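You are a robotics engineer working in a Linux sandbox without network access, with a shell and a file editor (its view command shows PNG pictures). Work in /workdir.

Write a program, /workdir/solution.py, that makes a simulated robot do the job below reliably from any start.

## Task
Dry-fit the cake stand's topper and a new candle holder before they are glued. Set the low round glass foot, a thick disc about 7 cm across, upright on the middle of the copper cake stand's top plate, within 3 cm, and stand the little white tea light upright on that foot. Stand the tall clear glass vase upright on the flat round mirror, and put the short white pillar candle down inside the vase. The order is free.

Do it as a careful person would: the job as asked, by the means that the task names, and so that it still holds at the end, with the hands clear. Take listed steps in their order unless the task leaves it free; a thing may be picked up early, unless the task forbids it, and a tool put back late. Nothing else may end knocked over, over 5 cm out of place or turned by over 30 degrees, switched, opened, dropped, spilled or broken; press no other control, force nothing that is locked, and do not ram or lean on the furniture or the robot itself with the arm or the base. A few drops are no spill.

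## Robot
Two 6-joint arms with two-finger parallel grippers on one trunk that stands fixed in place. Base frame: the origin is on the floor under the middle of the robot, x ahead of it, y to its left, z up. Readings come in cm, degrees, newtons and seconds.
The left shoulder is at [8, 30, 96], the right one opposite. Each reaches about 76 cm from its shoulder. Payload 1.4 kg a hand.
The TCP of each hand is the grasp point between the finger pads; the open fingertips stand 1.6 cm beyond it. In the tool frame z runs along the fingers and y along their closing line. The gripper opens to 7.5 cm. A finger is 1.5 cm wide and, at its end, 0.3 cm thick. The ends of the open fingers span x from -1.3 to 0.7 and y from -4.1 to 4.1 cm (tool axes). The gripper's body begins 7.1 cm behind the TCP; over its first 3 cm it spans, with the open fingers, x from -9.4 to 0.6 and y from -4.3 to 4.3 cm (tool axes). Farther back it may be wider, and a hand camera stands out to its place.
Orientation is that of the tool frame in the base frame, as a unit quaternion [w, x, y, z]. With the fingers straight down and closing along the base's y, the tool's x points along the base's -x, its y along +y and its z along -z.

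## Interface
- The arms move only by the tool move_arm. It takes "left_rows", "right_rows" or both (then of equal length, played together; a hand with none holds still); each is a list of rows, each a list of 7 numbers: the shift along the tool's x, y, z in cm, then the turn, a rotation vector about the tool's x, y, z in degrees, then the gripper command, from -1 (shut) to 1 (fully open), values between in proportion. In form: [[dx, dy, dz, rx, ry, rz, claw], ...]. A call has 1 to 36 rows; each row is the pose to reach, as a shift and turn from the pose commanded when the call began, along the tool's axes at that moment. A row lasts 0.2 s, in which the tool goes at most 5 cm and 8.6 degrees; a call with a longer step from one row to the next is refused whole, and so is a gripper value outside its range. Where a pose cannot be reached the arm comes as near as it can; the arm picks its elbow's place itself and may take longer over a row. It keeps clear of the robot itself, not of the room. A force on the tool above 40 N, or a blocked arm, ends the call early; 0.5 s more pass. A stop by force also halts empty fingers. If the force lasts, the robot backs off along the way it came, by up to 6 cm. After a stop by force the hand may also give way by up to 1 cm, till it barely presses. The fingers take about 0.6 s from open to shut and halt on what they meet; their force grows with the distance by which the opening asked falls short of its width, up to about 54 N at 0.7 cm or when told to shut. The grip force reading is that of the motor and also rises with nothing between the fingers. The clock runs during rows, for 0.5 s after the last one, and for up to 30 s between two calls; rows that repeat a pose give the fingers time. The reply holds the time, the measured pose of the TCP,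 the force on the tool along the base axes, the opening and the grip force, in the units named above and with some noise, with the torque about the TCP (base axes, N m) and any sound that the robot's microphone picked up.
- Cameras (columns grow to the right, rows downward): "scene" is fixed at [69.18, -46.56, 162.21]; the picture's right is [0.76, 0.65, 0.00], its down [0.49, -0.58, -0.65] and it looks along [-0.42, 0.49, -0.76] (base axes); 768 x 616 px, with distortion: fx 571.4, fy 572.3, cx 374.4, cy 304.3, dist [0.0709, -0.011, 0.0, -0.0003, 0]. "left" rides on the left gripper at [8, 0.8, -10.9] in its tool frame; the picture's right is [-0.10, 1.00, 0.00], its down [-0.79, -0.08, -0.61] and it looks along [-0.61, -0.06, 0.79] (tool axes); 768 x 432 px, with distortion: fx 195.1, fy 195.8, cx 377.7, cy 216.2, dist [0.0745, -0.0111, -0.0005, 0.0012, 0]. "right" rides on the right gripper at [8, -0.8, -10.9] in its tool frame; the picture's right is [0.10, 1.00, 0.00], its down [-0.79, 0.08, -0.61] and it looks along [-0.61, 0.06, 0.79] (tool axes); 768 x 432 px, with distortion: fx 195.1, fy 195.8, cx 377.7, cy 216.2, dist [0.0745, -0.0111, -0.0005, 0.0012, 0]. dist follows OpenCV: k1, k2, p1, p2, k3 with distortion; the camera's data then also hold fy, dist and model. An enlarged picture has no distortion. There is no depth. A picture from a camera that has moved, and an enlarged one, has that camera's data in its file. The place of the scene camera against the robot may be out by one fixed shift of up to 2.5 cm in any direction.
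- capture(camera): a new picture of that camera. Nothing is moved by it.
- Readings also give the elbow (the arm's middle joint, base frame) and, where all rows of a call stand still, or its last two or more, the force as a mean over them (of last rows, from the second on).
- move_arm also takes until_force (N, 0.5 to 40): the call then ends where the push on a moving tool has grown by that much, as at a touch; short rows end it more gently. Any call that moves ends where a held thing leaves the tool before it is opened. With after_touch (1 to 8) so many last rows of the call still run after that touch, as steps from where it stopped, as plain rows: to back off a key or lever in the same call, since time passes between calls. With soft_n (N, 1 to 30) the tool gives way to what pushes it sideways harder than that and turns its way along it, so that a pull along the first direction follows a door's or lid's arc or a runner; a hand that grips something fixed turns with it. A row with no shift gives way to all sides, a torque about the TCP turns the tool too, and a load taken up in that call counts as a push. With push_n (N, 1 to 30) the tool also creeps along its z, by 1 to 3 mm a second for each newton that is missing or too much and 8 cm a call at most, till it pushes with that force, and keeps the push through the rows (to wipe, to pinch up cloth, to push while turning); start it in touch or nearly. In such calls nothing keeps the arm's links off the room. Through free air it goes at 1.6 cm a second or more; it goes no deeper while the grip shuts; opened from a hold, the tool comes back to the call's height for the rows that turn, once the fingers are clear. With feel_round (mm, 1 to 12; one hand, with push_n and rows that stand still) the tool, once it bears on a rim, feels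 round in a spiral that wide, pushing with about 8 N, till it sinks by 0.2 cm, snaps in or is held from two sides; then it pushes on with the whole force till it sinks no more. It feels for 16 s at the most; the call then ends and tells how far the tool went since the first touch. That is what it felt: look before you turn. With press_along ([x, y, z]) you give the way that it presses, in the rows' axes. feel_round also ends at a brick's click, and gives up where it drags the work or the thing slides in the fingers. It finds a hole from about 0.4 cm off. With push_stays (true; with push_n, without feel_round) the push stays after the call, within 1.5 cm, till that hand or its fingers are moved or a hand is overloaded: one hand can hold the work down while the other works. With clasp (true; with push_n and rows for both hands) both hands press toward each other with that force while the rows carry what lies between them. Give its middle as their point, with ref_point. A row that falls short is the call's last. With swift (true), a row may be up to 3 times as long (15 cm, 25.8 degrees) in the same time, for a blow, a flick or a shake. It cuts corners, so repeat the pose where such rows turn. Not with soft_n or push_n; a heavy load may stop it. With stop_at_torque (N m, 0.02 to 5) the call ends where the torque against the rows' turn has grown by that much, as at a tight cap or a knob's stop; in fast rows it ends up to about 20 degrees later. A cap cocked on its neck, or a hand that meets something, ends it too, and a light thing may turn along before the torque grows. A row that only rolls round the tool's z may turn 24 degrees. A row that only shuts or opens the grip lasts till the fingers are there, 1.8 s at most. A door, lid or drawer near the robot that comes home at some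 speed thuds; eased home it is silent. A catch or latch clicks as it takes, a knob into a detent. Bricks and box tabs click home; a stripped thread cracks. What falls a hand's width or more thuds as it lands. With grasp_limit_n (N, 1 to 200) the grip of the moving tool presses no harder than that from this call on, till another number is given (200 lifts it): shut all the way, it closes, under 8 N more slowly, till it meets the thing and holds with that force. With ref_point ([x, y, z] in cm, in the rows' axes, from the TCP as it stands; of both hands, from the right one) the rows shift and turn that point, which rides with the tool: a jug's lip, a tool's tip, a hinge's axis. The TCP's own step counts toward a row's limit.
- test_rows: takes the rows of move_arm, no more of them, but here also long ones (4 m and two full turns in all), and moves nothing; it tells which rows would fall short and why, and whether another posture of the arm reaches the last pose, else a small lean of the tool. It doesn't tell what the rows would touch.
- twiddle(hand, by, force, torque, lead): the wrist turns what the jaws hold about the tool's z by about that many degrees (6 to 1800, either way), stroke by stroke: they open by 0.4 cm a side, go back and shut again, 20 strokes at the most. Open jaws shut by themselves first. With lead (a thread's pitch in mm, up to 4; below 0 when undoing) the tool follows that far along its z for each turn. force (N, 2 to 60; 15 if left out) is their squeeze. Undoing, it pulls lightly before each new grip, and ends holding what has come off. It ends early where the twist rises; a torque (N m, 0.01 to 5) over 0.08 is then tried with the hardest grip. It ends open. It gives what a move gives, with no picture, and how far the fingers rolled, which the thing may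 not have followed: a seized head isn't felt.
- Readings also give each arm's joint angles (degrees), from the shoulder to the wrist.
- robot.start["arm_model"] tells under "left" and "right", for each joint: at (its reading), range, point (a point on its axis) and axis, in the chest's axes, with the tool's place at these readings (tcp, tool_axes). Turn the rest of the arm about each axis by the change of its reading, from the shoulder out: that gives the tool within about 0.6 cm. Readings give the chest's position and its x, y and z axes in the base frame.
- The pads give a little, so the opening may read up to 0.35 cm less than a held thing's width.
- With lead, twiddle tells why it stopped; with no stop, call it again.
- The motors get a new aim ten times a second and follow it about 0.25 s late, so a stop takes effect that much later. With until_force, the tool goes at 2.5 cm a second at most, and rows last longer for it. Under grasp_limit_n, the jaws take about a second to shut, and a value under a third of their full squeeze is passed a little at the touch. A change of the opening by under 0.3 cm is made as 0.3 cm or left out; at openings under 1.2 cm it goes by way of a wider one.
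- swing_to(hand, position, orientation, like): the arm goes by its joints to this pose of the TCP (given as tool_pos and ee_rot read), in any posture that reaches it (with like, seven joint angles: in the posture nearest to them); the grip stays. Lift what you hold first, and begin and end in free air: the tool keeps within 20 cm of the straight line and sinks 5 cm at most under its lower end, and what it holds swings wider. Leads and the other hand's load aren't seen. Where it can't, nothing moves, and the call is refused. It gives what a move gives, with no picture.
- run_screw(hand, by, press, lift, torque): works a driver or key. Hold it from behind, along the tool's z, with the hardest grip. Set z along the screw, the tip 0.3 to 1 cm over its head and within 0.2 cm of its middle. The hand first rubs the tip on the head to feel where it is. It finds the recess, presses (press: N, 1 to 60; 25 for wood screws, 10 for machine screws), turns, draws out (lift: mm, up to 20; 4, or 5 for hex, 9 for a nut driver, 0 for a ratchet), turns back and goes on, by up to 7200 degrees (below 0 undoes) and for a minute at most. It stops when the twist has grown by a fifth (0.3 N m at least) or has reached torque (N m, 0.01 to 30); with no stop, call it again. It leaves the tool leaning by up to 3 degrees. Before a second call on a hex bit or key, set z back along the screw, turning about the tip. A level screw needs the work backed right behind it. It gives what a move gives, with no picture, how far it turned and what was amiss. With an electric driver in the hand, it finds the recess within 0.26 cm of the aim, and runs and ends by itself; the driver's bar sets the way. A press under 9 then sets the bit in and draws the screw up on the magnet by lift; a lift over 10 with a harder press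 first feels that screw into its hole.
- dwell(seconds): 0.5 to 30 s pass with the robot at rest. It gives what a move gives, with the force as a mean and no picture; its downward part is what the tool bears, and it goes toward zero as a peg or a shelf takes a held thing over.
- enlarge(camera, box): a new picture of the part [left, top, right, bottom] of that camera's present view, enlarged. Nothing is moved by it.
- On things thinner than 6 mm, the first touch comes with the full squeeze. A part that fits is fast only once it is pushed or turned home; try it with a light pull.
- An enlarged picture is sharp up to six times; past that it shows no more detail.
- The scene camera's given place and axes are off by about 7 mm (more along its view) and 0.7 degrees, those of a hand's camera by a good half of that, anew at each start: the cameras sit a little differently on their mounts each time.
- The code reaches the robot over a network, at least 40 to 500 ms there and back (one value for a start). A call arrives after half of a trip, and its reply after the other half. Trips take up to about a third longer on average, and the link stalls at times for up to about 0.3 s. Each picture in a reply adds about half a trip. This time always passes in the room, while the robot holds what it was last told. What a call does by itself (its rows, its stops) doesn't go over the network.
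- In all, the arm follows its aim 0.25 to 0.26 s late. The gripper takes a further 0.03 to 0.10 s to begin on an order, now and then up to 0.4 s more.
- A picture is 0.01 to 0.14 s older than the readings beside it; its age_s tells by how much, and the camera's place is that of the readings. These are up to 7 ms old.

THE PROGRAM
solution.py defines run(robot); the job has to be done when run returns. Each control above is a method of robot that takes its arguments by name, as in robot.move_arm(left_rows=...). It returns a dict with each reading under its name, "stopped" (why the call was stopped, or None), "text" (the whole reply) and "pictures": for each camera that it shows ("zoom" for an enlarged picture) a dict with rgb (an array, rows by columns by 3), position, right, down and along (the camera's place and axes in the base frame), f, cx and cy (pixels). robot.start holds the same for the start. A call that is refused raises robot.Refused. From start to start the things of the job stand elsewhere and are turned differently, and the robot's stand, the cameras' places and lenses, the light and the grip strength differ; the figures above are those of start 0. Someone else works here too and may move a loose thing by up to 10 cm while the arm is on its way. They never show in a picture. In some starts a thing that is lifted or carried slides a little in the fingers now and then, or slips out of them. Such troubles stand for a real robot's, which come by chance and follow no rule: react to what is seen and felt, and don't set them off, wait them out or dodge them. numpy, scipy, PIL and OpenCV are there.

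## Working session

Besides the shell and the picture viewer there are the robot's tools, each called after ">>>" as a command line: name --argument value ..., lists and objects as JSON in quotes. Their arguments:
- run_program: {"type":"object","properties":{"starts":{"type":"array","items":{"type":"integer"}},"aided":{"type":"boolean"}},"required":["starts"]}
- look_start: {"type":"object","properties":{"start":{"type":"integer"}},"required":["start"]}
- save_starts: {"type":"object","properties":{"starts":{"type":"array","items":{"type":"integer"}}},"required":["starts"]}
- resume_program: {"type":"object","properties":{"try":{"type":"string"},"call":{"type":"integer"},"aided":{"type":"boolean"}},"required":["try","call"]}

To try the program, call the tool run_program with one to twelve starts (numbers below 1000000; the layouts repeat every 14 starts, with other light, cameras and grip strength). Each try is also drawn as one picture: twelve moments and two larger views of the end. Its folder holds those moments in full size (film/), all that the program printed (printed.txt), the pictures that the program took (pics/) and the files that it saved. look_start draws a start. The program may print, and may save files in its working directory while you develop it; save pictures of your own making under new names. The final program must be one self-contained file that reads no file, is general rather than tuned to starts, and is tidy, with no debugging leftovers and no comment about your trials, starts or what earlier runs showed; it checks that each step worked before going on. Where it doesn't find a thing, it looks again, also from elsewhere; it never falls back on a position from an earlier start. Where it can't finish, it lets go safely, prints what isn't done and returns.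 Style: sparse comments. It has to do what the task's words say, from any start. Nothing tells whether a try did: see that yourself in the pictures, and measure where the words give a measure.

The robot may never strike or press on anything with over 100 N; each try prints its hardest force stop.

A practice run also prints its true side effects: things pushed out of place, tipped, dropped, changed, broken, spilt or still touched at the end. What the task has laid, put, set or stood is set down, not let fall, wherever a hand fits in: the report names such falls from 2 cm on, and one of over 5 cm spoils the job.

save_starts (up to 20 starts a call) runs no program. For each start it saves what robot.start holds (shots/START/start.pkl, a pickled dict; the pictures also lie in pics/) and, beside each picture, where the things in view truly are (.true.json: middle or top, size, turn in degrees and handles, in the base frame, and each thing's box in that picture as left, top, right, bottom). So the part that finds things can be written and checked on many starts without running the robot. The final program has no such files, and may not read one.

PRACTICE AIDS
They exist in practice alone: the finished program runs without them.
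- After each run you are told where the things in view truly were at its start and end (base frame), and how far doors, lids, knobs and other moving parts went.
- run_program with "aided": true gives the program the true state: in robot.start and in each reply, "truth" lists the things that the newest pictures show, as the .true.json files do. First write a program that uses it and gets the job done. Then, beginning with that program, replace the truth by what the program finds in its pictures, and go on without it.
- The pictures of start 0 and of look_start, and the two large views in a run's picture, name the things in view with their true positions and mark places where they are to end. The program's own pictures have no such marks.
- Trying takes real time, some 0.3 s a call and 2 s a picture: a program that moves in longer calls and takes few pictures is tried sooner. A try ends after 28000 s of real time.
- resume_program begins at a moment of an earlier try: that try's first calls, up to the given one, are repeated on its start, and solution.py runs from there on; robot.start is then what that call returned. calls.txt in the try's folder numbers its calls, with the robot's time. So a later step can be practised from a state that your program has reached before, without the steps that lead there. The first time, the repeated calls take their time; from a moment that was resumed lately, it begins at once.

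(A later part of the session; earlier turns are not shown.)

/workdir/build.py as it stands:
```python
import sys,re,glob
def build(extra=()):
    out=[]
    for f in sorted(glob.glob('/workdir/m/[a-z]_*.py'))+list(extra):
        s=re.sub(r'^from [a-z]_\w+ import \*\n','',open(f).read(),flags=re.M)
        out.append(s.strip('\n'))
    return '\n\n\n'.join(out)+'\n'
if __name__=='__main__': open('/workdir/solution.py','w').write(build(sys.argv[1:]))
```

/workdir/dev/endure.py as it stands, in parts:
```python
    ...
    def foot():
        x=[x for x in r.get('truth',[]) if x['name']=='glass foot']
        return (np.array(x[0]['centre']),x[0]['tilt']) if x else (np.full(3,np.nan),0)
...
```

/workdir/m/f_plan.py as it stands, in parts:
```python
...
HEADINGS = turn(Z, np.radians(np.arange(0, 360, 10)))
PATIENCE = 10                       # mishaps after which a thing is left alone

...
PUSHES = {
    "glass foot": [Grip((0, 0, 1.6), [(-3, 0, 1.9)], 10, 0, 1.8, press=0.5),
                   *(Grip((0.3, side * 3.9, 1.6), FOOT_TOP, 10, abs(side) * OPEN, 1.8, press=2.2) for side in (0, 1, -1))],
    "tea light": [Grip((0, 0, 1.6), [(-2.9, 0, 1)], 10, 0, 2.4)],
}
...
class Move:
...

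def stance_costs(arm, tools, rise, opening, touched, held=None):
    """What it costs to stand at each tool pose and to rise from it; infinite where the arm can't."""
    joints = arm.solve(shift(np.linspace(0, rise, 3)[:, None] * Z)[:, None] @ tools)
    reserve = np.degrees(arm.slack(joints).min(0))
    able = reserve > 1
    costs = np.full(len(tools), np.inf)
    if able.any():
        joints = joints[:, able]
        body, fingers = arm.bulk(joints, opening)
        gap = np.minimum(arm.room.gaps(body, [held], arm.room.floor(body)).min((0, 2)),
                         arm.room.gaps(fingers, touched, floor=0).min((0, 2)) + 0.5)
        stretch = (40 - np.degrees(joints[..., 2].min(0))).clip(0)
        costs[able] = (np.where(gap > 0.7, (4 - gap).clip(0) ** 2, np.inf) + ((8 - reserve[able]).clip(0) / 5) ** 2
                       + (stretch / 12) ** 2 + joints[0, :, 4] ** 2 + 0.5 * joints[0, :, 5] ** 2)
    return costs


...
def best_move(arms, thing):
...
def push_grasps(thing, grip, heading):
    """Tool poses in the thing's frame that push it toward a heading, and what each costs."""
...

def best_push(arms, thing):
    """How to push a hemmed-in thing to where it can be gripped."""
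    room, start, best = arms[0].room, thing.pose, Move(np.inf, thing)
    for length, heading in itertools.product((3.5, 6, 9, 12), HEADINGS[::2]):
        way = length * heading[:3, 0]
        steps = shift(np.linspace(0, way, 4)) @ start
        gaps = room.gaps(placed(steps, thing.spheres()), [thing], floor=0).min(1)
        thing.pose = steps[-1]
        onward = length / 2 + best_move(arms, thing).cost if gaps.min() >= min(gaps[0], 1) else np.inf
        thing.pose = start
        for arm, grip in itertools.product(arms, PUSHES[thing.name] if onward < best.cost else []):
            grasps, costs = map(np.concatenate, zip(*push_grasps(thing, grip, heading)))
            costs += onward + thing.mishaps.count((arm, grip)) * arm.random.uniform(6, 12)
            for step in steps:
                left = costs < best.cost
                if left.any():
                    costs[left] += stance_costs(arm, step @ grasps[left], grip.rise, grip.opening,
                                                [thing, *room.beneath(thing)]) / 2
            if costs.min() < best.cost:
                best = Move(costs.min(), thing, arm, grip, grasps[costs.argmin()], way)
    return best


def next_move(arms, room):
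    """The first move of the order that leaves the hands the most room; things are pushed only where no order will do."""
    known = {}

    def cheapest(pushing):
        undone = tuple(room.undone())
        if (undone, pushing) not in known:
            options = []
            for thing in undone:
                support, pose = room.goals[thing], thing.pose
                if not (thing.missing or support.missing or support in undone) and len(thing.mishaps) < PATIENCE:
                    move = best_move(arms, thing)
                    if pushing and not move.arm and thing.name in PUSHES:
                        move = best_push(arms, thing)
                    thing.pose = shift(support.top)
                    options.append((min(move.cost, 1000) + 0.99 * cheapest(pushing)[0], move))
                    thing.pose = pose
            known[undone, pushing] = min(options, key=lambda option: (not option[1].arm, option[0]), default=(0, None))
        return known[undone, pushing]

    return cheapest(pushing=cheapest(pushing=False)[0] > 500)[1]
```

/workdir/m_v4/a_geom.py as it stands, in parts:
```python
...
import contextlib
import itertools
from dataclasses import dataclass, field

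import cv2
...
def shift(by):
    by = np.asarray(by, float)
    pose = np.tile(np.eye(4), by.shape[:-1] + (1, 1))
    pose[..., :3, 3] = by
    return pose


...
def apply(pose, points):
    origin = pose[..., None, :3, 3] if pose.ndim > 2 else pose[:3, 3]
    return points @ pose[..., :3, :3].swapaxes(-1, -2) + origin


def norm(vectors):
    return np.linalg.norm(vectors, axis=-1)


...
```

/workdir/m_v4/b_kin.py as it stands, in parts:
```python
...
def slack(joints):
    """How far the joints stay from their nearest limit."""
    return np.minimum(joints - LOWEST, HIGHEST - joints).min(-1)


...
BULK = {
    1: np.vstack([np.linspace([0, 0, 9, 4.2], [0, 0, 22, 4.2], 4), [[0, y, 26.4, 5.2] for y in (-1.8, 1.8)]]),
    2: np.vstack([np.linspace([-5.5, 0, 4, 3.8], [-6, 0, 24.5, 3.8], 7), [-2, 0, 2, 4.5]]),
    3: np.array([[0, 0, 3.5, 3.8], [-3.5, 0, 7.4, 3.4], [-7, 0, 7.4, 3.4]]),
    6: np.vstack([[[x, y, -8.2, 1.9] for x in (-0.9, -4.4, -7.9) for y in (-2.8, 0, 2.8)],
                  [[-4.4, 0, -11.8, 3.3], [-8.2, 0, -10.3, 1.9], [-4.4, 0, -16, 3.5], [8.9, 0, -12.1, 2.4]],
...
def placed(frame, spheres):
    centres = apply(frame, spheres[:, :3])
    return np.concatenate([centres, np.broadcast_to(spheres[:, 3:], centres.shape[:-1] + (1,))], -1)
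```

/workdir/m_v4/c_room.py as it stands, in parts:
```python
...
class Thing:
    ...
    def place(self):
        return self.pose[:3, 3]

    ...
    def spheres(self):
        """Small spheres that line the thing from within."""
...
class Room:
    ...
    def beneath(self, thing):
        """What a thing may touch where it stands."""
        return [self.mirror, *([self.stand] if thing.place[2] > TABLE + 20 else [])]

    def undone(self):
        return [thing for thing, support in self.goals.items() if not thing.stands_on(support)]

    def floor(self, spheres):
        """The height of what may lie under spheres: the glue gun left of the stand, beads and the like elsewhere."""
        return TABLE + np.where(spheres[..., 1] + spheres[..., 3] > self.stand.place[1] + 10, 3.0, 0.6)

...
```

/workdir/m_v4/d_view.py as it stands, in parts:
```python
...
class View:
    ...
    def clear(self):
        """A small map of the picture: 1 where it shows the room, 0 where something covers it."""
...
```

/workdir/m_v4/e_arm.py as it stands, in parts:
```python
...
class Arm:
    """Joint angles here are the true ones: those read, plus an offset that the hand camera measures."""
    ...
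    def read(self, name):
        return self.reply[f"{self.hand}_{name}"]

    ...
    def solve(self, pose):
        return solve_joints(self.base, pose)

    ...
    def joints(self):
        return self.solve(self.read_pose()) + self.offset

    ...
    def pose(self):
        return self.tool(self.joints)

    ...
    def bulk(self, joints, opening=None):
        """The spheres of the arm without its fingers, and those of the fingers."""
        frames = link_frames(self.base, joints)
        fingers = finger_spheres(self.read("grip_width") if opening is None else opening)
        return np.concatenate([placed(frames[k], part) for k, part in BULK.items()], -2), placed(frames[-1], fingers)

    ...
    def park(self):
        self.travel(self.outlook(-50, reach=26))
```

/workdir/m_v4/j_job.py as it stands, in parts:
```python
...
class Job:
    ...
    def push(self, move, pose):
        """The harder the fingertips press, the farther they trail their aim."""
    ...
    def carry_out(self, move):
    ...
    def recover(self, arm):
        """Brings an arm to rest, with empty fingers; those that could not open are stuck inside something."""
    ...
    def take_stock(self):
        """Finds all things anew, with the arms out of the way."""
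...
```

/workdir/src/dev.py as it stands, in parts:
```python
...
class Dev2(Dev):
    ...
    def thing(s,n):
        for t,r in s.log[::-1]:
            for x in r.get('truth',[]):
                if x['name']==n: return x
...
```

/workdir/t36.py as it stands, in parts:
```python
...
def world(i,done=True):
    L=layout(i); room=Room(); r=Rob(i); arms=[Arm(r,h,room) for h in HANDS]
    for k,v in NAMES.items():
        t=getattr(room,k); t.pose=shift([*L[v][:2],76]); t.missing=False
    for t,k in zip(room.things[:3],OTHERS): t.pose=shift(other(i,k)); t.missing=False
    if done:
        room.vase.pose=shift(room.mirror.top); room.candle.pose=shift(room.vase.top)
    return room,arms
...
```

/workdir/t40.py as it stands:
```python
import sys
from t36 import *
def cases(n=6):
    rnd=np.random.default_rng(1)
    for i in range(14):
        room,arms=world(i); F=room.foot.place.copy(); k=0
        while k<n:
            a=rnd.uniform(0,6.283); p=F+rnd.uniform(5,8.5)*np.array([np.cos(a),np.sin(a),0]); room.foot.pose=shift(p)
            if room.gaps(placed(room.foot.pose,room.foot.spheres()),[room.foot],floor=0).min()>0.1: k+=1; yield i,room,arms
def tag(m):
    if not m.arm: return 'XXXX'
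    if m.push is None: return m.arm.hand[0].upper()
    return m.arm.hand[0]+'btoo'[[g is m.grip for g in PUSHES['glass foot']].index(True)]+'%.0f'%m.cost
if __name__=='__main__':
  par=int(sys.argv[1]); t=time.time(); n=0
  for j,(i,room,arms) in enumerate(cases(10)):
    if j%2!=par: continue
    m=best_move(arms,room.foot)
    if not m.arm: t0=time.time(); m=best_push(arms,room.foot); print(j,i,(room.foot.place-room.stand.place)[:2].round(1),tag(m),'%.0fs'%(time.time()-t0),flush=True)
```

```bash
cd /workdir; python3 - <<'E'
s=open('m/f_plan.py').read()
old=s[s.index("def best_push"):s.index("def next_move")]
new='''def pushes(arms, thing, heading):
    """The cheapest push toward a heading, for each length that the room and the arms allow."""
    room, best = arms[0].room, {}
    ways = np.arange(0, 13, 3)[:, None] * heading[:3, 0]
    gaps = room.gaps(placed(shift(ways) @ thing.pose, thing.spheres()), [thing], floor=0).min(1)
    ways = ways[np.logical_and.accumulate(gaps >= min(gaps[0], 1))]
    for arm, grip in itertools.product(arms, PUSHES[thing.name] if len(ways) > 1 else []):
        grasps, costs = map(np.concatenate, zip(*push_grasps(thing, grip, heading)))
        costs += thing.mishaps.count((arm, grip)) * arm.random.uniform(6, 12)
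        for k, way in enumerate(ways):
            costs += stance_costs(arm, shift(way) @ thing.pose @ grasps, grip.rise, grip.opening,
                                  [thing, *room.beneath(thing)]) / (2 if k else 1)
            if costs.min() == np.inf:
                break
            if k and (k not in best or costs.min() < best[k].cost):
                best[k] = Move(costs.min(), thing, arm, grip, grasps[costs.argmin()], way)
            kept = costs.argsort()[:300]
            grasps, costs = grasps[kept], costs[kept]
    return best.values()


def best_push(arms, thing, twice=True):
    """How to push a hemmed-in thing to where it can be gripped, or else to where another push gets it there."""
    start, best = thing.pose, Move(np.inf, thing)
    moves = sorted((move for heading in HEADINGS[::2] for move in pushes(arms, thing, heading)), key=lambda m: m.cost)
    for again in (False, True)[:1 + twice]:
        for move in [] if best.arm else moves:
            if move.cost < best.cost:
                thing.pose = shift(move.push) @ start
                onward = best_push(arms, thing, False) if again else best_move(arms, thing)
                best = min(best, replace(move, cost=move.cost + onward.cost), key=lambda m: m.cost)
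    thing.pose = start
    return best


'''
s=s.replace(old,new); open('m/f_plan.py','w').write(s)
s=open('m/a_geom.py').read(); s=s.replace("import dataclass, field","import dataclass, field, replace"); open('m/a_geom.py','w').write(s)
E
export OMP_NUM_THREADS=1 OPENBLAS_NUM_THREADS=1; (timeout 550 python3 t40.py 0 > o1 &) ; timeout 550 python3 t40.py 1 > o2; sleep 15; sort -n o1 o2 | paste - - 
```

```text
0 0 [ 9.5 -7.4] rt15 18s	2 0 [15.3 -0.8] lo17 13s
6 0 [14.1  0. ] lo23 12s	7 0 [15.6 -0.6] lo16 13s
11 1 [ 8.4 -6. ] rt16 13s	15 1 [11.4 -7.3] rt12 15s
19 1 [11.8 -5.5] rt18 12s	23 2 [  8.4 -13.9] rt6 16s
30 3 [13.9 -2.3] lo17 11s	33 3 [16.3 -0.2] lt14 11s
44 4 [ 7.4 -7.8] rt10 15s	47 4 [11.2 -5.6] rt11 19s
49 4 [ 6.2 -7. ] rt15 12s	53 5 [11.2 -7.9] rt19 11s
54 5 [22.5 -6.5] lt28 4s	55 5 [16.5 -1.1] lo23 7s
56 5 [16.3  1.3] lt32 7s	58 5 [12.1 -1.9] XXXX 9s
60 6 [  5.  -15.4] rt11 17s	62 6 [ 5.8 -9.3] rt16 15s
64 6 [10.5 -5.3] rt19 14s	65 6 [ 9.1 -4.8] rt19 11s
70 7 [23.9 -5.1] lo29 2s	71 7 [19.3 -2.9] lo19 5s
72 7 [10.3 -8.5] lo22 11s	73 7 [15.9 -0.8] lo22 6s
74 7 [12.5 -9.1] lo14 9s	75 7 [24.3 -9.6] lt20 3s
76 7 [15.8 -0.6] lo24 6s	77 7 [23.4 -2.9] lo31 1s
78 7 [20.4 -2.3] lt22 4s	79 7 [18.9 -0.3] lo23 4s
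80 8 [11.5  0.7] XXXX 8s	82 8 [12.  -5.5] rt27 10s
83 8 [11.4  0.4] XXXX 8s	86 8 [13.  -0.1] XXXX 9s
87 8 [24.7 -4. ] lt40 1s	88 8 [23.9 -5.8] lt34 2s
94 9 [13.1  0.7] lo27 16s	96 9 [13.5 -0.3] lo24 16s
100 10 [ 30.2 -14.8] lt28 2s	105 10 [30.8 -7.8] lt27 2s
108 10 [30.7 -7.4] lt26 2s	119 11 [10.6 -3.9] rt16 16s
123 12 [ 5.8 -8.8] rt17 15s	129 12 [ 9.4 -3.9] rt23 10s
131 13 [ 23.1 -10. ] lt31 4s	133 13 [11.5 -5.7] rt30 10s
135 13 [24.4 -5.2] lt37 2s	139 13 [24.4 -3.4] lt39 2s
```

```bash
cd /workdir; sort -n o1 o2 | tail -12; cat > t41.py <<'E'
from t40 import *
import f_plan
for i,d in ((5,(12.1,-1.9)),(8,(11.5,.7)),(8,(13,-.1)),(13,(12.1,-4.2))):
    room,arms=world(i); room.foot.pose=shift([*(room.stand.place[:2]+d),76])
    ms=[m for h in HEADINGS[::2] for m in pushes(arms,room.foot,h)]
    print(i,d,[(tag(m),m.push[:2].round(0).tolist()) for m in ms][:12])
    # which sphere limits the best outward drag
    for arm in arms:
      for grip in PUSHES['glass foot']:
        out=[]
        for h in HEADINGS[::2]:
            G,c=map(np.concatenate,zip(*push_grasps(room.foot,grip,h)))
            if h[0,0]<0: continue
            J=arm.solve(shift(np.array([[0,0,0],[0,0,1.8],3*h[:3,0]]))[:,None]@room.foot.pose@G); ok=np.degrees(arm.slack(J).min(0))>1
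            if not ok.any(): continue
            b,f=arm.bulk(J[:,ok],grip.opening); g=np.concatenate([room.gaps(b,[],room.floor(b)),room.gaps(f,[room.foot],floor=0)+.5],-1).min(0)
            k=g.min(1).argmax(); out.append((round(g[k].min(),1),g[k].argsort()[:3].tolist(),int(np.degrees(np.arctan2(h[1,0],h[0,0])))))
        print('  ',arm.hand,grip.on_tool,grip.press,max(out,default=None))
print({k:len(v) for k,v in BULK.items()})
E
OMP_NUM_THREADS=1 python3 t41.py | sed 's/np.float64//g'
```

```text
116 11 [16.  -1.9] lo11 16s
119 11 [10.6 -3.9] rt16 16s
122 12 [15.  -4.4] lo12 13s
123 12 [ 5.8 -8.8] rt17 15s
124 12 [11.6 -6.1] rt18 16s
129 12 [ 9.4 -3.9] rt23 10s
130 13 [12.1 -4.2] rb47 114s
131 13 [ 23.1 -10. ] lt31 4s
133 13 [11.5 -5.7] rt30 10s
135 13 [24.4 -5.2] lt37 2s
138 13 [19.3 -2.4] lo22 6s
139 13 [24.4 -3.4] lt39 2s
5 (12.1, -1.9) []
   right (0, 0, 1.6) 0.5 ((0.1), [29, 22, 19], 40)
   right (0.3, 0.0, 1.6) 2.2 ((-0.9), [29, 17, 62], -59)
   right (0.3, 3.9, 1.6) 2.2 ((-4.9), [27, 14, 15], -80)
   right (0.3, -3.9, 1.6) 2.2 ((-1.0), [29, 62, 17], -59)
   left (0, 0, 1.6) 0.5 ((-0.8), [29, 19, 17], -80)
   left (0.3, 0.0, 1.6) 2.2 ((-0.2), [17, 20, 61], 80)
   left (0.3, 3.9, 1.6) 2.2 ((0.6), [45, 27, 24], 80)
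   left (0.3, -3.9, 1.6) 2.2 ((0.3), [62, 47, 48], 80)
8 (11.5, 0.7) []
   right (0, 0, 1.6) 0.5 ((-1.2), [19, 12, 11], 80)
   right (0.3, 0.0, 1.6) 2.2 ((-2.4), [18, 17, 29], -40)
   right (0.3, 3.9, 1.6) 2.2 None
   right (0.3, -3.9, 1.6) 2.2 None
   left (0, 0, 1.6) 0.5 ((-0.3), [17, 29, 19], -59)
   left (0.3, 0.0, 1.6) 2.2 ((-0.1), [19, 16, 23], 80)
   left (0.3, 3.9, 1.6) 2.2 ((0.2), [45, 19, 42], -80)
   left (0.3, -3.9, 1.6) 2.2 ((-0.2), [62, 44, 49], 80)
8 (13, -0.1) []
   right (0, 0, 1.6) 0.5 ((-0.5), [11, 19, 12], 59)
   right (0.3, 0.0, 1.6) 2.2 ((-2.0), [29, 17, 62], -59)
   right (0.3, 3.9, 1.6) 2.2 None
   right (0.3, -3.9, 1.6) 2.2 None
   left (0, 0, 1.6) 0.5 ((-0.0), [16, 17, 29], -59)
   left (0.3, 0.0, 1.6) 2.2 ((-0.0), [17, 16, 25], 80)
   left (0.3, 3.9, 1.6) 2.2 ((0.7), [45, 19, 23], -59)
   left (0.3, -3.9, 1.6) 2.2 ((0.5), [64, 65, 63], -59)
13 (12.1, -4.2) [('rb20', [3.0, 1.0]), ('rb17', [1.0, 3.0]), ('rb15', [-1.0, 3.0]), ('rb17', [-1.0, 3.0]), ('rb17', [-2.0, 2.0]), ('rb17', [-3.0, 1.0]), ('rt23', [1.0, -3.0])]
   right (0, 0, 1.6) 0.5 ((0.8), [12, 11, 14], 80)
   right (0.3, 0.0, 1.6) 2.2 ((0.8), [29, 14, 12], -80)
   right (0.3, 3.9, 1.6) 2.2 ((-2.6), [28, 15, 14], -59)
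   right (0.3, -3.9, 1.6) 2.2 ((-0.5), [29, 62, 33], -80)
   left (0, 0, 1.6) 0.5 ((-0.8), [17, 16, 15], 59)
   left (0.3, 0.0, 1.6) 2.2 ((-0.3), [29, 19, 18], -80)
   left (0.3, 3.9, 1.6) 2.2 ((0.6), [45, 19, 50], 40)
   left (0.3, -3.9, 1.6) 2.2 ((0.5), [62, 29, 17], 59)
{1: 6, 2: 8, 3: 3, 6: 17}
```

```bash
cd /workdir; python3 - <<'E'
s=open('m/f_plan.py').read()
old=s[s.index("def best_push"):s.index("def next_move")]
new='''def best_push(arms, thing):
    """How to push a hemmed-in thing to where it can be gripped."""
    start, best = thing.pose, Move(np.inf, thing)
    for move in sorted((move for heading in HEADINGS[::2] for move in pushes(arms, thing, heading)), key=COST):
        if move.cost < best.cost:
            thing.pose = shift(move.push) @ start
            move.cost += best_move(arms, thing).cost
            best = min(best, move, key=COST)
    thing.pose = start
    return best


'''
s=s.replace(old,new)
s=s.replace("PATIENCE = 10 ","COST = operator.attrgetter(\"cost\")\nPATIENCE = 10 ")
s=s.replace('def stance_costs(arm, tools, rise, opening, touched, held=None):','def stance_costs(arm, tools, rise, opening, touched, held=None, least=0.7):')
s=s.replace('''        costs[able] = (np.where(gap > 0.7, (4 - gap).clip(0) ** 2, np.inf) + ((8 - reserve[able]).clip(0) / 5) ** 2
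                       + (stretch / 12) ** 2 + joints[0, :, 4] ** 2 + 0.5 * joints[0, :, 5] ** 2)''',
'''        cramped = np.where(gap > least, (4 - gap).clip(0) ** 2 + 40 * (0.7 - gap).clip(0), np.inf)
        costs[able] = (cramped + ((8 - reserve[able]).clip(0) / 5) ** 2 + (stretch / 12) ** 2
                       + joints[0, :, 4] ** 2 + 0.5 * joints[0, :, 5] ** 2)''')
s=s.replace("[thing, *room.beneath(thing)]) / (2 if k else 1)","[thing, *room.beneath(thing)], least=0.1) / (2 if k else 1)")
open('m/f_plan.py','w').write(s)
s=open('m/a_geom.py').read(); s=s.replace("import dataclass, field, replace","import dataclass, field").replace("import itertools\n","import itertools\nimport operator\n"); open('m/a_geom.py','w').write(s)
E
cat > t42.py <<'E'
from t40 import *
for i,d in ((5,(12.1,-1.9)),(8,(11.5,.7)),(8,(13,-.1)),(13,(12.1,-4.2)),(8,(21.1,.8)),(8,(25,-3)),(7,(25.5,-6))):
    room,arms=world(i); room.foot.pose=shift([*(room.stand.place[:2]+d),76]); t=time.time(); m=best_push(arms,room.foot)
    print(i,d,tag(m),m.push,'%.0fs'%(time.time()-t))
E
OMP_NUM_THREADS=1 python3 t42.py; cat dev/drags.py
```

```text
5 (12.1, -1.9) lo93 [-1.56 -8.86  0.  ] 12s
8 (11.5, 0.7) lo75 [-2.08 11.82  0.  ] 10s
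8 (13, -0.1) lo63 [ 1.56 -8.86  0.  ] 11s
13 (12.1, -4.2) rt49 [ 1.56 -8.86  0.  ] 12s
8 (21.1, 0.8) lt24 [-1.5 -2.6  0. ] 4s
8 (25, -3) lt41 [-4.5  -7.79  0.  ] 2s
7 (25.5, -6) lo34 [-4.5  -7.79  0.  ] 2s
# moves the foot by hand to awkward places is not possible: force pushes of each kind with awkward leans instead
np.set_printoptions(linewidth=200, suppress=True, precision=1)
def run(robot):
    job=Job(robot); job.take_stock(); room=job.room; foot=room.foot; both=PUSHES['glass foot']; rng=np.random.default_rng(int(abs(foot.place[0]*1000)))
    for th in (room.vase,room.candle):
        for k in range(3):
            try:
                if th in room.undone(): job.carry_out(best_move(job.arms,th))
            except Trouble as t: print('setup',t); job.take_stock()
    def tru(name='glass foot'):
        x=[x for x in robot.capture(camera='scene').get('truth',[]) if x['name']==name]
        return np.array(x[0]['centre']) if x else np.full(3,np.nan)
    home=room.stand.place+[16,-13,0]
    for n in range(12):
        grip=both[n%3==2]; best=None; lean=(45,45,45,30,55,30)[n%6]
        for k in range(60):
            arm=job.arms[rng.integers(2)]; heading=HEADINGS[rng.integers(36)]; way=5*heading[:3,0]
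            if norm(foot.place+way-home)>5.5+k/10: continue
            grasps,costs=push_grasps(foot,grip,heading)
            L=np.degrees(np.arccos((-grasps[:,2,2]).clip(-1,1))); costs=np.where(np.isfinite(costs),(L-lean)**2/20-costs.clip(0,20)*.3+6,np.inf)
            for step in shift(np.linspace(0,way,3))@foot.pose:
                ok=np.isfinite(costs); costs[ok]+=stance_costs(arm,step@grasps[ok],grip.rise,0,[foot,room.mirror])/3
            if best is None or costs.min()<best.cost: best=Move(costs.min(),foot,arm,grip,grasps[costs.argmin()],way)
            if k>12 and best.cost<12: break
        if best is None or not np.isfinite(best.cost): print(n,'none'); continue
        m=best; a=tru(); G=m.grasp; w=m.push/5; sides=G[:3,:3]@FINGER_SIDES.T
        s=f'{n} {m.arm.hand[0]} {"top" if grip is both[1] else "behind"} lean {np.degrees(np.arccos(min(1,-G[2,2]))):.0f} roll {np.degrees(np.arcsin(G[2,1])):.0f} over {np.degrees(np.arctan2(w@sides,Z@sides)).max():.0f} y.w {abs(G[:3,1]@w):.1f}'
        try: job.carry_out(m); t=''
        except Trouble as e:
            t=str(e); job.recover(m.arm)
        d=tru()-a; print(s,'along %.1f across %.1f'%(d@w,np.cross(w,d)[2]),t)
        if t: job.take_stock()
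```

```bash
cd /workdir; cat > dev/hard.py <<'E'
np.set_printoptions(linewidth=200, suppress=True, precision=1)
TARGETS={42:[(13.5,-1),(24.5,-4),(12,-5.5),(16,1),(21,.8)],45:[(23.5,-3),(16,-.7),(10.5,-8.5),(24.3,-9.6),(13,-3)],38:[(9.5,-7.4),(14,0),(11,-4),(30,-8)]}
def run(robot):
    global best_move
    job=Job(robot); job.take_stock(); room=job.room; foot=room.foot; grips=PUSHES['glass foot']; real=best_move; notes=[]
    send=Arm.send
    def watch(s,*a,**k):
        try: send(s,*a,**k)
        finally:
            notes.extend(l for l in s.reply['text'].split('\n') if 'leant' in l or 'stopped' in l or 'heard' in l)
            for x in s.reply.get('truth',[]):
                if x['name']=='cake stand' and x['tilt']>0: notes.append(f'stand tilt {x["tilt"]}')
    Arm.send=watch
    for th in (room.vase,room.candle):
        for k in range(4):
            try:
                if th in room.undone(): job.carry_out(best_move(job.arms,th))
            except Trouble as t: print('setup',t); job.take_stock()
    def tru(name='glass foot'):
        x=[x for x in robot.capture(camera='scene').get('truth',[]) if x['name']==name]
        return np.array(x[0]['centre']) if x else np.full(3,np.nan)
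    for a in job.arms: a.park()
    S=tru('cake stand'); notes.clear()
    def do(label):
        m=best_push(job.arms,foot)
        if not m.arm: print(label,'none at',(foot.place-room.stand.place)[:2]); return False
        a=tru(); G=m.grasp; w=m.push/norm(m.push); tip=apply(G,np.array(m.grip.on_tool))
        s=f'{label} {m.arm.hand[0]}{"btoo"[[g is m.grip for g in grips].index(True)]} c{m.cost:.0f} from {(a-S)[:2]} by {m.push[:2]} tip {tip@w:.1f},{np.cross(w,tip)[2]:.1f} p{np.degrees(-np.arcsin(G[2,0])):.0f} r{np.degrees(np.arcsin(G[2,1])):.0f} y.w {abs(G[:3,1]@w):.1f}'
        try: job.carry_out(m); t=''
        except Trouble as e: t=str(e); foot.mishaps.append((m.arm,m.grip)); job.recover(m.arm)
        d=tru()-a; print(s,'-> along %.1f/%.0f across %.1f'%(d@w,norm(m.push),np.cross(w,d)[2]),'stand %.1f'%norm(tru('cake stand')-S),t,*sorted(set(notes))); notes.clear()
        if t: job.take_stock()
        return True
    for target in [None]+TARGETS[min(TARGETS,key=lambda x:abs(x-S[0]))]:
        if target:
            T=room.stand.place+[*target,0]; best_move=lambda arms,th: Move(25*norm(th.place-T),th); foot.mishaps.clear()
            for k in range(3):
                if norm(foot.place-T)<1.7 or not do(' in'): break
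            best_move=real
        foot.mishaps.clear()
        for k in range(7):
            if real(job.arms,foot).arm: print('   grippable at',(tru()-S)[:2]); break
            if not do('OUT'): return
E
python3 build.py dev/hard.py
```

```text
(no output)
```

>>> run_program --starts '[134,133]' --aided true

```text
start 134: the program ran to its end; ended at 1520 s after 820 calls; force stops 0; side effects: holder short tipped; holder tall tipped; holder tall on the floor; holder short was pushed out of place; holder tall was pushed out of place; masking tape was pushed out of place; picture: runs/063_start134/film.png
truly, at the start (base frame, cm): glass foot middle [59.9, 12.1, 77.2], turned 42.0 degrees; cake stand's top plate top [41.9, 16.8, 97.6], turned -45.0 degrees; tea light middle [32.4, -6.6, 77.8], turned 97.0 degrees; glass foot's top top [59.9, 12.1, 78.5], turned 42.0 degrees; glass vase middle [62.6, -26.2, 85.0], turned -97.0 degrees; round mirror top [46.0, -10.6, 76.3], turned -45.0 degrees; short pillar candle middle [62.2, -1.4, 80.7], turned -45.0 degrees; cake stand middle [41.9, 16.6, 87.5], turned -45.0 degrees; loaded glue stick middle [50.2, 32.2, 77.6], slid to 0.0 (shut 0.0, open 9.6); round mirror middle [46.0, -10.6, 76.1], turned -45.0 degrees; glue gun middle [58.7, 35.7, 77.3], turned -9.0 degrees; glue gun trigger middle [56.8, 35.2, 77.3], turned to -0.0 degrees (shut 0.0, open 17.0); bead trim middle [45.4, 3.5, 77.2]; wire stand middle [62.9, 32.2, 77.4], turned to -0.0 degrees (shut 0.0, open 75.0); short candle holder middle [68.0, 24.4, 85.8], turned -25.0 degrees; tall candle holder middle [68.6, 33.4, 87.8], turned -5.0 degrees
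truly, at the end (base frame, cm): glass foot middle [61.4, 13.5, 77.2], turned 46.0 degrees; cake stand's top plate top [41.9, 16.8, 97.6], turned -45.0 degrees; tea light middle [32.4, -6.6, 77.8], turned 97.0 degrees; glass foot's top top [61.4, 13.5, 78.5], turned 46.0 degrees; glass vase middle [45.9, -10.5, 85.3], turned -67.0 degrees; round mirror top [46.0, -10.6, 76.3], turned -45.0 degrees; short pillar candle middle [45.9, -10.3, 81.9], turned -83.0 degrees; cake stand middle [42.0, 16.6, 87.5], turned -45.0 degrees; loaded glue stick middle [49.5, 32.6, 77.6], slid to 0.0 (shut 0.0, open 9.6); glue gun middle [58.2, 35.5, 77.3], turned -13.0 degrees
truly, parts that move: loaded glue stick slides from 0 (shut) to 96 (open) mm: 0 at the start, 0 to 0 on the way, 0 at the end; glue gun trigger turns from 0 (shut) to 17 (open) degrees: -0 at the start, -0 to -0 on the way, -0 at the end; wire stand turns from 0 (shut) to 75 (open) degrees: -0 at the start, -0 to 2.9 on the way, 2.9 at the end; glue gun switch slides from 0 (shut) to 6 (open) mm: 6 at the start, 6 to 6 on the way, 6 at the end
6.3 -2.6] by [-2.3  1.9] tip -3.0,0.0 p-19 r30 y.w 0.6 -> along 2.6/3 across 0.1 stand 0.0 
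OUT lo c33 from [14.3 -1. ] by [3. 0.] tip 1.3,0.0 p7 r20 y.w 0.9 -> along 3.0/3 across -0.4 stand 0.1 the left arm was stopped stopped in row 9 (left hand): the arm was blocked; the commanded pose is now the measured one the left upper arm leant on something, up to 48 N
   grippable at [17.3 -1.4]
 in lo c117 from [17.3 -1.4] by [ 4.6 -3.9] tip 0.7,-1.1 p6 r-30 y.w 0.9 -> along 6.7/6 across 0.0 stand 0.1 the left arm was stopped stopped in row 13 (left hand): the arm was blocked (upper arm on something outside); the commanded pose is now the measured one the left upper arm leant on something, up to 34 N the left upper arm leant on something, up to 4 N
 in lb c34 from [22.5 -5.7] by [1.5 2.6] tip -3.0,0.0 p14 r20 y.w 0.6 -> along 2.4/3 across 0.4 stand 0.1 
OUT lt c30 from [23.4 -3.4] by [-4.6 -3.9] tip 0.6,0.0 p21 r-20 y.w 0.5 -> along 4.4/6 across 1.2 stand 0.1 
OUT lo c18 from [20.8 -7.2] by [-6.9 -5.8] tip 0.6,0.0 p29 r-10 y.w 0.5 -> along 7.2/9 across 1.4 stand 0.1 
   grippable at [ 16.2 -12.9]
 in rb c21 from [ 16.2 -12.9] by [-4.5  7.8] tip -3.0,0.0 p37 r-10 y.w 0.5 -> along 8.4/9 across 0.1 stand 0.1 the right arm was stopped
OUT rt c28 from [11.9 -5.7] by [ 3.  -5.2] tip 0.7,-1.1 p-6 r30 y.w 0.3 -> along 0.0/6 across 0.0 stand 0.1 the glass foot is not where it was
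OUT rt c37 from [11.9 -5.7] by [ 1.  -5.9] tip 0.6,-0.0 p-6 r30 y.w 0.6 -> along 0.0/6 across 0.0 stand 0.1 the glass foot is not where it was
OUT lo c39 from [11.9 -5.7] by [-1.6 -8.9] tip 0.7,1.1 p7 r-20 y.w 0.8 -> along 9.6/9 across 0.6 stand 0.1 
   grippable at [ 10.8 -15.3]
 in lo c177 from [ 10.8 -15.3] by [ 2.1 11.8] tip 0.7,-1.1 p7 r-20 y.w 0.8 -> along 12.6/12 across -1.9 stand 0.1 
 in lo c53 from [14.9 -3.2] by [1.  5.9] tip 0.7,-1.1 p0 r20 y.w 0.2 -> along 6.9/6 across -2.1 stand 0.1  heard: thud
 in lo c26 from [18.2  3.2] by [-2.3 -1.9] tip 0.7,1.1 p0 r20 y.w 0.7 -> along 1.2/3 across 0.6 stand 0.1 
OUT lt c26 from [17.7  2. ] by [ 1.  -5.9] tip 0.7,1.1 p22 r10 y.w 0.2 -> along 6.9/6 across 1.1 stand 0.1 
   grippable at [20.  -4.6]
 in lt c64 from [20.  -4.6] by [-1.   5.9] tip 0.6,-0.0 p22 r10 y.w 0.2 -> along 5.9/6 across -1.9 stand 0.1 
OUT lt c24 from [20.9  1.5] by [-1.5 -2.6] tip 0.6,-0.0 p7 r20 y.w 0.7 -> along 2.4/3 across 1.0 stand 0.1 
OUT lt c19 from [20.6 -1.1] by [-2.3 -1.9] tip 0.6,0.0 p22 r10 y.w 0.9 -> along 2.1/3 across 0.8 stand 0.1 
   grippable at [19.5 -3.1]

start 133: the program ran to its end; ended at 5101 s after 3740 calls; force stops 0; side effects: none; picture: runs/063_start133/film.png
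truly, at the start (base frame, cm): glass foot middle [63.4, 19.2, 77.2], turned 71.0 degrees; cake stand's top plate top [45.4, 27.4, 97.6], turned -45.0 degrees; tea light middle [32.7, -1.6, 77.8], turned 7.0 degrees; glass foot's top top [63.4, 19.2, 78.5], turned 71.0 degrees; glass vase middle [52.9, -18.8, 85.0], turned 28.0 degrees; round mirror top [49.5, 0.0, 76.3], turned -45.0 degrees; short pillar candle middle [69.9, 0.4, 80.7], turned -138.0 degrees; cake stand middle [45.5, 27.2, 87.5], turned -45.0 degrees; loaded glue stick middle [53.8, 42.8, 77.6], slid to 0.0 (shut 0.0, open 9.6); glue gun middle [62.3, 46.3, 77.3], turned -9.0 degrees; glue gun trigger middle [60.3, 45.8, 77.3], turned to -0.0 degrees (shut 0.0, open 17.0); wire stand middle [66.4, 42.8, 77.4], turned to -0.0 degrees (shut 0.0, open 75.0); bead trim middle [48.9, 14.1, 77.2]; round mirror middle [49.5, 0.0, 76.1], turned -45.0 degrees; short candle holder middle [71.5, 35.0, 85.8], turned -25.0 degrees; tall candle holder middle [72.1, 44.0, 87.8], turned -5.0 degrees
truly, at the end (base frame, cm): glass foot middle [70.6, 24.2, 77.2], turned 80.0 degrees; cake stand's top plate top [44.5, 26.7, 97.6], turned -62.0 degrees; tea light middle [32.7, -1.6, 77.8], turned 7.0 degrees; glass foot's top top [70.6, 24.2, 78.5], turned 80.0 degrees; glass vase middle [49.2, -1.0, 85.3], turned 53.0 degrees; short pillar candle middle [49.2, -1.4, 81.9], turned -140.0 degrees; cake stand middle [44.6, 26.5, 87.5], turned -62.0 degrees; loaded glue stick middle [53.8, 42.8, 77.6], slid to 0.0 (shut 0.0, open 9.6)
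truly, parts that move: loaded glue stick slides from 0 (shut) to 96 (open) mm: 0 at the start, 0 to 0 on the way, 0 at the end; glue gun trigger turns from 0 (shut) to 17 (open) degrees: -0 at the start, -0 to -0 on the way, -0 at the end; wire stand turns from 0 (shut) to 75 (open) degrees: -0 at the start, -0 to -0 on the way, -0 at the end; glue gun switch slides from 0 (shut) to 6 (open) mm: 6 at the start, 6 to 6 on the way, 6 at the end
25.1 -3. ] by [-8.5 -3.1] tip 0.7,1.1 p0 r30 y.w 0.8 -> along 0.0/9 across 0.0 stand 0.9 the fingers did not get to the glass foot the left forearm leant on something, up to 13 N the left forearm leant on something, up to 15 N
 in lt c254 from [25.1 -3. ] by [-5.6 -2.1] tip 0.7,1.1 p0 r30 y.w 0.8 -> along 0.0/6 across 0.0 stand 1.1 the fingers did not get to the glass foot the left forearm leant on something, up to 16 N the left forearm leant on something, up to 17 N the left forearm leant on something, up to 4 N the left forearm leant on something, up to 5 N
 in lt c216 from [25.1 -3. ] by [-8.5 -3.1] tip 1.3,0.0 p-6 r30 y.w 0.8 -> along 0.0/9 across 0.0 stand 1.1 the glass foot is not where it was
OUT lt c46 from [25.1 -3. ] by [-4.5 -7.8] tip 1.3,-0.0 p6 r30 y.w 0.6 -> along 0.0/9 across 0.0 stand 1.1 the fingers did not get to the glass foot the left forearm leant on something, up to 12 N the left forearm leant on something, up to 16 N
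OUT lt c54 from [25.1 -3. ] by [-4.5 -7.8] tip 1.3,-0.0 p6 r30 y.w 0.6 -> along 0.0/9 across 0.0 stand 1.1 the fingers did not get to the glass foot the left forearm leant on something, up to 11 N the left forearm leant on something, up to 14 N
OUT lt c70 from [25.1 -3. ] by [-4.5 -7.8] tip 1.3,-0.0 p6 r30 y.w 0.6 -> along 0.0/9 across 0.0 stand 1.1 the fingers did not get to the glass foot the left forearm leant on something, up to 11 N the left forearm leant on something, up to 15 N
OUT lt c79 from [25.1 -3. ] by [-6.9 -5.8] tip 1.3,0.0 p0 r30 y.w 0.7 -> along 0.0/9 across 0.0 stand 1.1 the fingers did not get to the glass foot the left forearm leant on something, up to 11 N
OUT lt c86 from [25.1 -3. ] by [-4.5 -7.8] tip 1.3,-0.0 p6 r30 y.w 0.6 -> along 0.0/9 across 0.0 stand 1.1 the fingers did not get to the glass foot the left forearm leant on something, up to 12 N the left forearm leant on something, up to 16 N
OUT lt c81 from [25.1 -3. ] by [-4.5 -7.8] tip 1.3,-0.0 p6 r30 y.w 0.6 -> along 0.0/9 across 0.0 stand 1.1 the fingers did not get to the glass foot stopped in row 4 (left hand): the arm was blocked (forearm on something outside); the commanded pose is now the measured one the left forearm leant on something, up to 11 N the left forearm leant on something, up to 14 N
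OUT lt c87 from [25.1 -3. ] by [-4.5 -7.8] tip 1.3,-0.0 p6 r30 y.w 0.6 -> along 0.0/9 across 0.0 stand 1.1 the fingers did not get to the glass foot the left forearm leant on something, up to 11 N the left forearm leant on something, up to 14 N
```

```bash
cd /workdir; for r in 063_start134 063_start133; do sed -E 's/the commanded pose is now the measured one//; s/the left //g; s/leant on something, up to/lean/g; s/stopped in row/row/' runs/$r/printed.txt | cut -c1-230 | head -24; echo; done
```

```text
   grippable at [18.  -4.5]
 in lb c82 from [18.  -4.5] by [-2.3  1.9] tip -3.0,0.0 p7 r-20 y.w 0.9 -> along 2.5/3 across -0.4 stand 0.0 
 in rb c34 from [16.3 -2.6] by [-2.3  1.9] tip -3.0,0.0 p-19 r30 y.w 0.6 -> along 2.6/3 across 0.1 stand 0.0 
OUT lo c33 from [14.3 -1. ] by [3. 0.] tip 1.3,0.0 p7 r20 y.w 0.9 -> along 3.0/3 across -0.4 stand 0.1 arm was stopped row 9 (left hand): the arm was blocked;  upper arm lean 48 N
   grippable at [17.3 -1.4]
 in lo c117 from [17.3 -1.4] by [ 4.6 -3.9] tip 0.7,-1.1 p6 r-30 y.w 0.9 -> along 6.7/6 across 0.0 stand 0.1 arm was stopped row 13 (left hand): the arm was blocked (upper arm on something outside);  upper arm lean 34 N upper arm 
 in lb c34 from [22.5 -5.7] by [1.5 2.6] tip -3.0,0.0 p14 r20 y.w 0.6 -> along 2.4/3 across 0.4 stand 0.1 
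OUT lt c30 from [23.4 -3.4] by [-4.6 -3.9] tip 0.6,0.0 p21 r-20 y.w 0.5 -> along 4.4/6 across 1.2 stand 0.1 
OUT lo c18 from [20.8 -7.2] by [-6.9 -5.8] tip 0.6,0.0 p29 r-10 y.w 0.5 -> along 7.2/9 across 1.4 stand 0.1 
   grippable at [ 16.2 -12.9]
 in rb c21 from [ 16.2 -12.9] by [-4.5  7.8] tip -3.0,0.0 p37 r-10 y.w 0.5 -> along 8.4/9 across 0.1 stand 0.1 the right arm was stopped
OUT rt c28 from [11.9 -5.7] by [ 3.  -5.2] tip 0.7,-1.1 p-6 r30 y.w 0.3 -> along 0.0/6 across 0.0 stand 0.1 the glass foot is not where it was
OUT rt c37 from [11.9 -5.7] by [ 1.  -5.9] tip 0.6,-0.0 p-6 r30 y.w 0.6 -> along 0.0/6 across 0.0 stand 0.1 the glass foot is not where it was
OUT lo c39 from [11.9 -5.7] by [-1.6 -8.9] tip 0.7,1.1 p7 r-20 y.w 0.8 -> along 9.6/9 across 0.6 stand 0.1 
   grippable at [ 10.8 -15.3]
 in lo c177 from [ 10.8 -15.3] by [ 2.1 11.8] tip 0.7,-1.1 p7 r-20 y.w 0.8 -> along 12.6/12 across -1.9 stand 0.1 
 in lo c53 from [14.9 -3.2] by [1.  5.9] tip 0.7,-1.1 p0 r20 y.w 0.2 -> along 6.9/6 across -2.1 stand 0.1  heard: thud
 in lo c26 from [18.2  3.2] by [-2.3 -1.9] tip 0.7,1.1 p0 r20 y.w 0.7 -> along 1.2/3 across 0.6 stand 0.1 
OUT lt c26 from [17.7  2. ] by [ 1.  -5.9] tip 0.7,1.1 p22 r10 y.w 0.2 -> along 6.9/6 across 1.1 stand 0.1 
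   grippable at [20.  -4.6]
 in lt c64 from [20.  -4.6] by [-1.   5.9] tip 0.6,-0.0 p22 r10 y.w 0.2 -> along 5.9/6 across -1.9 stand 0.1 
OUT lt c24 from [20.9  1.5] by [-1.5 -2.6] tip 0.6,-0.0 p7 r20 y.w 0.7 -> along 2.4/3 across 1.0 stand 0.1 
OUT lt c19 from [20.6 -1.1] by [-2.3 -1.9] tip 0.6,0.0 p22 r10 y.w 0.9 -> along 2.1/3 across 0.8 stand 0.1 
   grippable at [19.5 -3.1]

   grippable at [17.9 -8. ]
 in lb c56 from [17.9 -8. ] by [4.6 3.9] tip -3.0,0.0 p37 r10 y.w 0.3 -> along 6.0/6 across -0.3 stand 0.0 
 in lb c47 from [22.7 -4.4] by [0.5 3. ] tip -3.0,0.0 p28 r-20 y.w 0.2 -> along 2.0/3 across 0.3 stand 0.0  forearm lean 11 N
OUT lt c24 from [22.7 -2.4] by [ -6.  -10.4] tip 0.7,-1.1 p-7 r20 y.w 0.3 -> along -0.6/12 across 0.8 stand 0.0 arm was stopped row 5 (left hand): the arm was blocked (forearm on something outside);  forearm lean 16 N
OUT lo c35 from [23.7 -2.3] by [ -6.  -10.4] tip 1.3,0.0 p-13 r30 y.w 0.2 -> along -0.2/12 across 0.1 stand 0.0 the fingers did not get to the glass foot forearm lean 13 N forearm lean 9 N
OUT lt c42 from [23.9 -2.2] by [ -2.1 -11.8] tip 0.7,-1.1 p21 r20 y.w 0.3 -> along 0.6/12 across 1.3 stand 0.1 arm was stopped row 8 (left hand): the arm was blocked (forearm on something outside);  forearm lean 21 N
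OUT lt c72 from [25.1 -3. ] by [ -6.  -10.4] tip 1.3,-0.0 p0 r30 y.w 0.4 -> along 0.0/12 across 0.0 stand 0.1 the fingers did not get to the glass foot forearm lean 13 N forearm lean 17 N
OUT lt c87 from [25.1 -3. ] by [ -6.  -10.4] tip 1.3,-0.0 p0 r30 y.w 0.4 -> along 0.0/12 across 0.0 stand 0.1 the fingers did not get to the glass foot forearm lean 14 N forearm lean 15 N forearm lean 4 N
OUT lt c99 from [25.1 -3. ] by [-6.9 -5.8] tip 1.3,0.0 p0 r30 y.w 0.7 -> along 0.0/9 across 0.0 stand 0.1 the fingers did not get to the glass foot forearm lean 11 N forearm lean 14 N
OUT lt c103 from [25.1 -3. ] by [ -6.  -10.4] tip 1.3,-0.0 p0 r30 y.w 0.4 -> along 0.0/12 across 0.0 stand 0.2 the fingers did not get to the glass foot forearm lean 11 N forearm lean 13 N
 in lt c199 from [25.1 -3. ] by [-5.6 -2.1] tip 1.3,0.0 p-6 r30 y.w 0.8 -> along 0.0/6 across 0.0 stand 0.2 the glass foot is not where it was
 in lt c207 from [25.1 -3. ] by [-5.6 -2.1] tip 1.3,0.0 p-6 r30 y.w 0.8 -> along 0.0/6 across 0.0 stand 0.2 the glass foot is not where it was
 in lt c224 from [25.1 -3. ] by [-3.  0.] tip 0.7,1.1 p6 r30 y.w 0.9 -> along 0.0/3 across -0.0 stand 0.2 the fingers did not get to the glass foot forearm lean 12 N forearm lean 15 N
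OUT lt c50 from [25.1 -3. ] by [ -6.  -10.4] tip 1.3,-0.0 p0 r30 y.w 0.4 -> along 0.0/12 across 0.0 stand 0.2 the fingers did not get to the glass foot forearm lean 12 N forearm lean 14 N
OUT lt c62 from [25.1 -3. ] by [ -6.  -10.4] tip 1.3,-0.0 p0 r30 y.w 0.4 -> along 0.0/12 across 0.0 stand 0.3 the fingers did not get to the glass foot forearm lean 13 N forearm lean 14 N
OUT lt c72 from [25.1 -3. ] by [ -6.  -10.4] tip 1.3,-0.0 p0 r30 y.w 0.4 -> along 0.0/12 across 0.0 stand 0.3 the fingers did not get to the glass foot forearm lean 13 N forearm lean 15 N forearm lean 6 N
OUT lt c85 from [25.1 -3. ] by [ -6.  -10.4] tip 1.3,-0.0 p0 r30 y.w 0.4 -> along 0.0/12 across 0.0 stand 0.3 the fingers did not get to the glass foot forearm lean 13 N forearm lean 16 N
OUT lt c96 from [25.1 -3. ] by [-6.9 -5.8] tip 1.3,0.0 p0 r30 y.w 0.7 -> along 0.0/9 across 0.0 stand 0.4 the fingers did not get to the glass foot forearm lean 12 N forearm lean 16 N
OUT lt c108 from [25.1 -3. ] by [-1.6 -8.9] tip 0.7,-1.1 p6 r30 y.w 0.3 -> along 0.0/9 across 0.0 stand 0.4 the fingers did not get to the glass foot forearm lean 13 N forearm lean 15 N
OUT lt c103 from [25.1 -3. ] by [-6.9 -5.8] tip 1.3,0.0 p0 r30 y.w 0.7 -> along 0.0/9 across 0.0 stand 0.4 the fingers did not get to the glass foot forearm lean 10 N
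 in lt c209 from [25.1 -3. ] by [-9.2 -7.7] tip 1.3,0.0 p0 r30 y.w 0.7 -> along 0.0/12 across 0.0 stand 0.4 the fingers did not get to the glass foot forearm lean 12 N forearm lean 14 N
 in lt c223 from [25.1 -3. ] by [-9.2 -7.7] tip 1.3,0.0 p0 r30 y.w 0.7 -> along 0.0/12 across 0.0 stand 0.4 the fingers did not get to the glass foot forearm lean 11 N forearm lean 16 N
 in lt c224 from [25.1 -3. ] by [-9.2 -7.7] tip 1.3,0.0 p0 r30 y.w 0.7 -> along 0.0/12 across 0.0 stand 0.4 the fingers did not get to the glass foot forearm lean 12 N forearm lean 16 N
OUT lt c50 from [25.1 -3. ] by [ -6.  -10.4] tip 1.3,-0.0 p0 r30 y.w 0.4 -> along 0.0/12 across 0.0 stand 0.6 the fingers did not get to the glass foot forearm lean 13 N forearm lean 14 N
```

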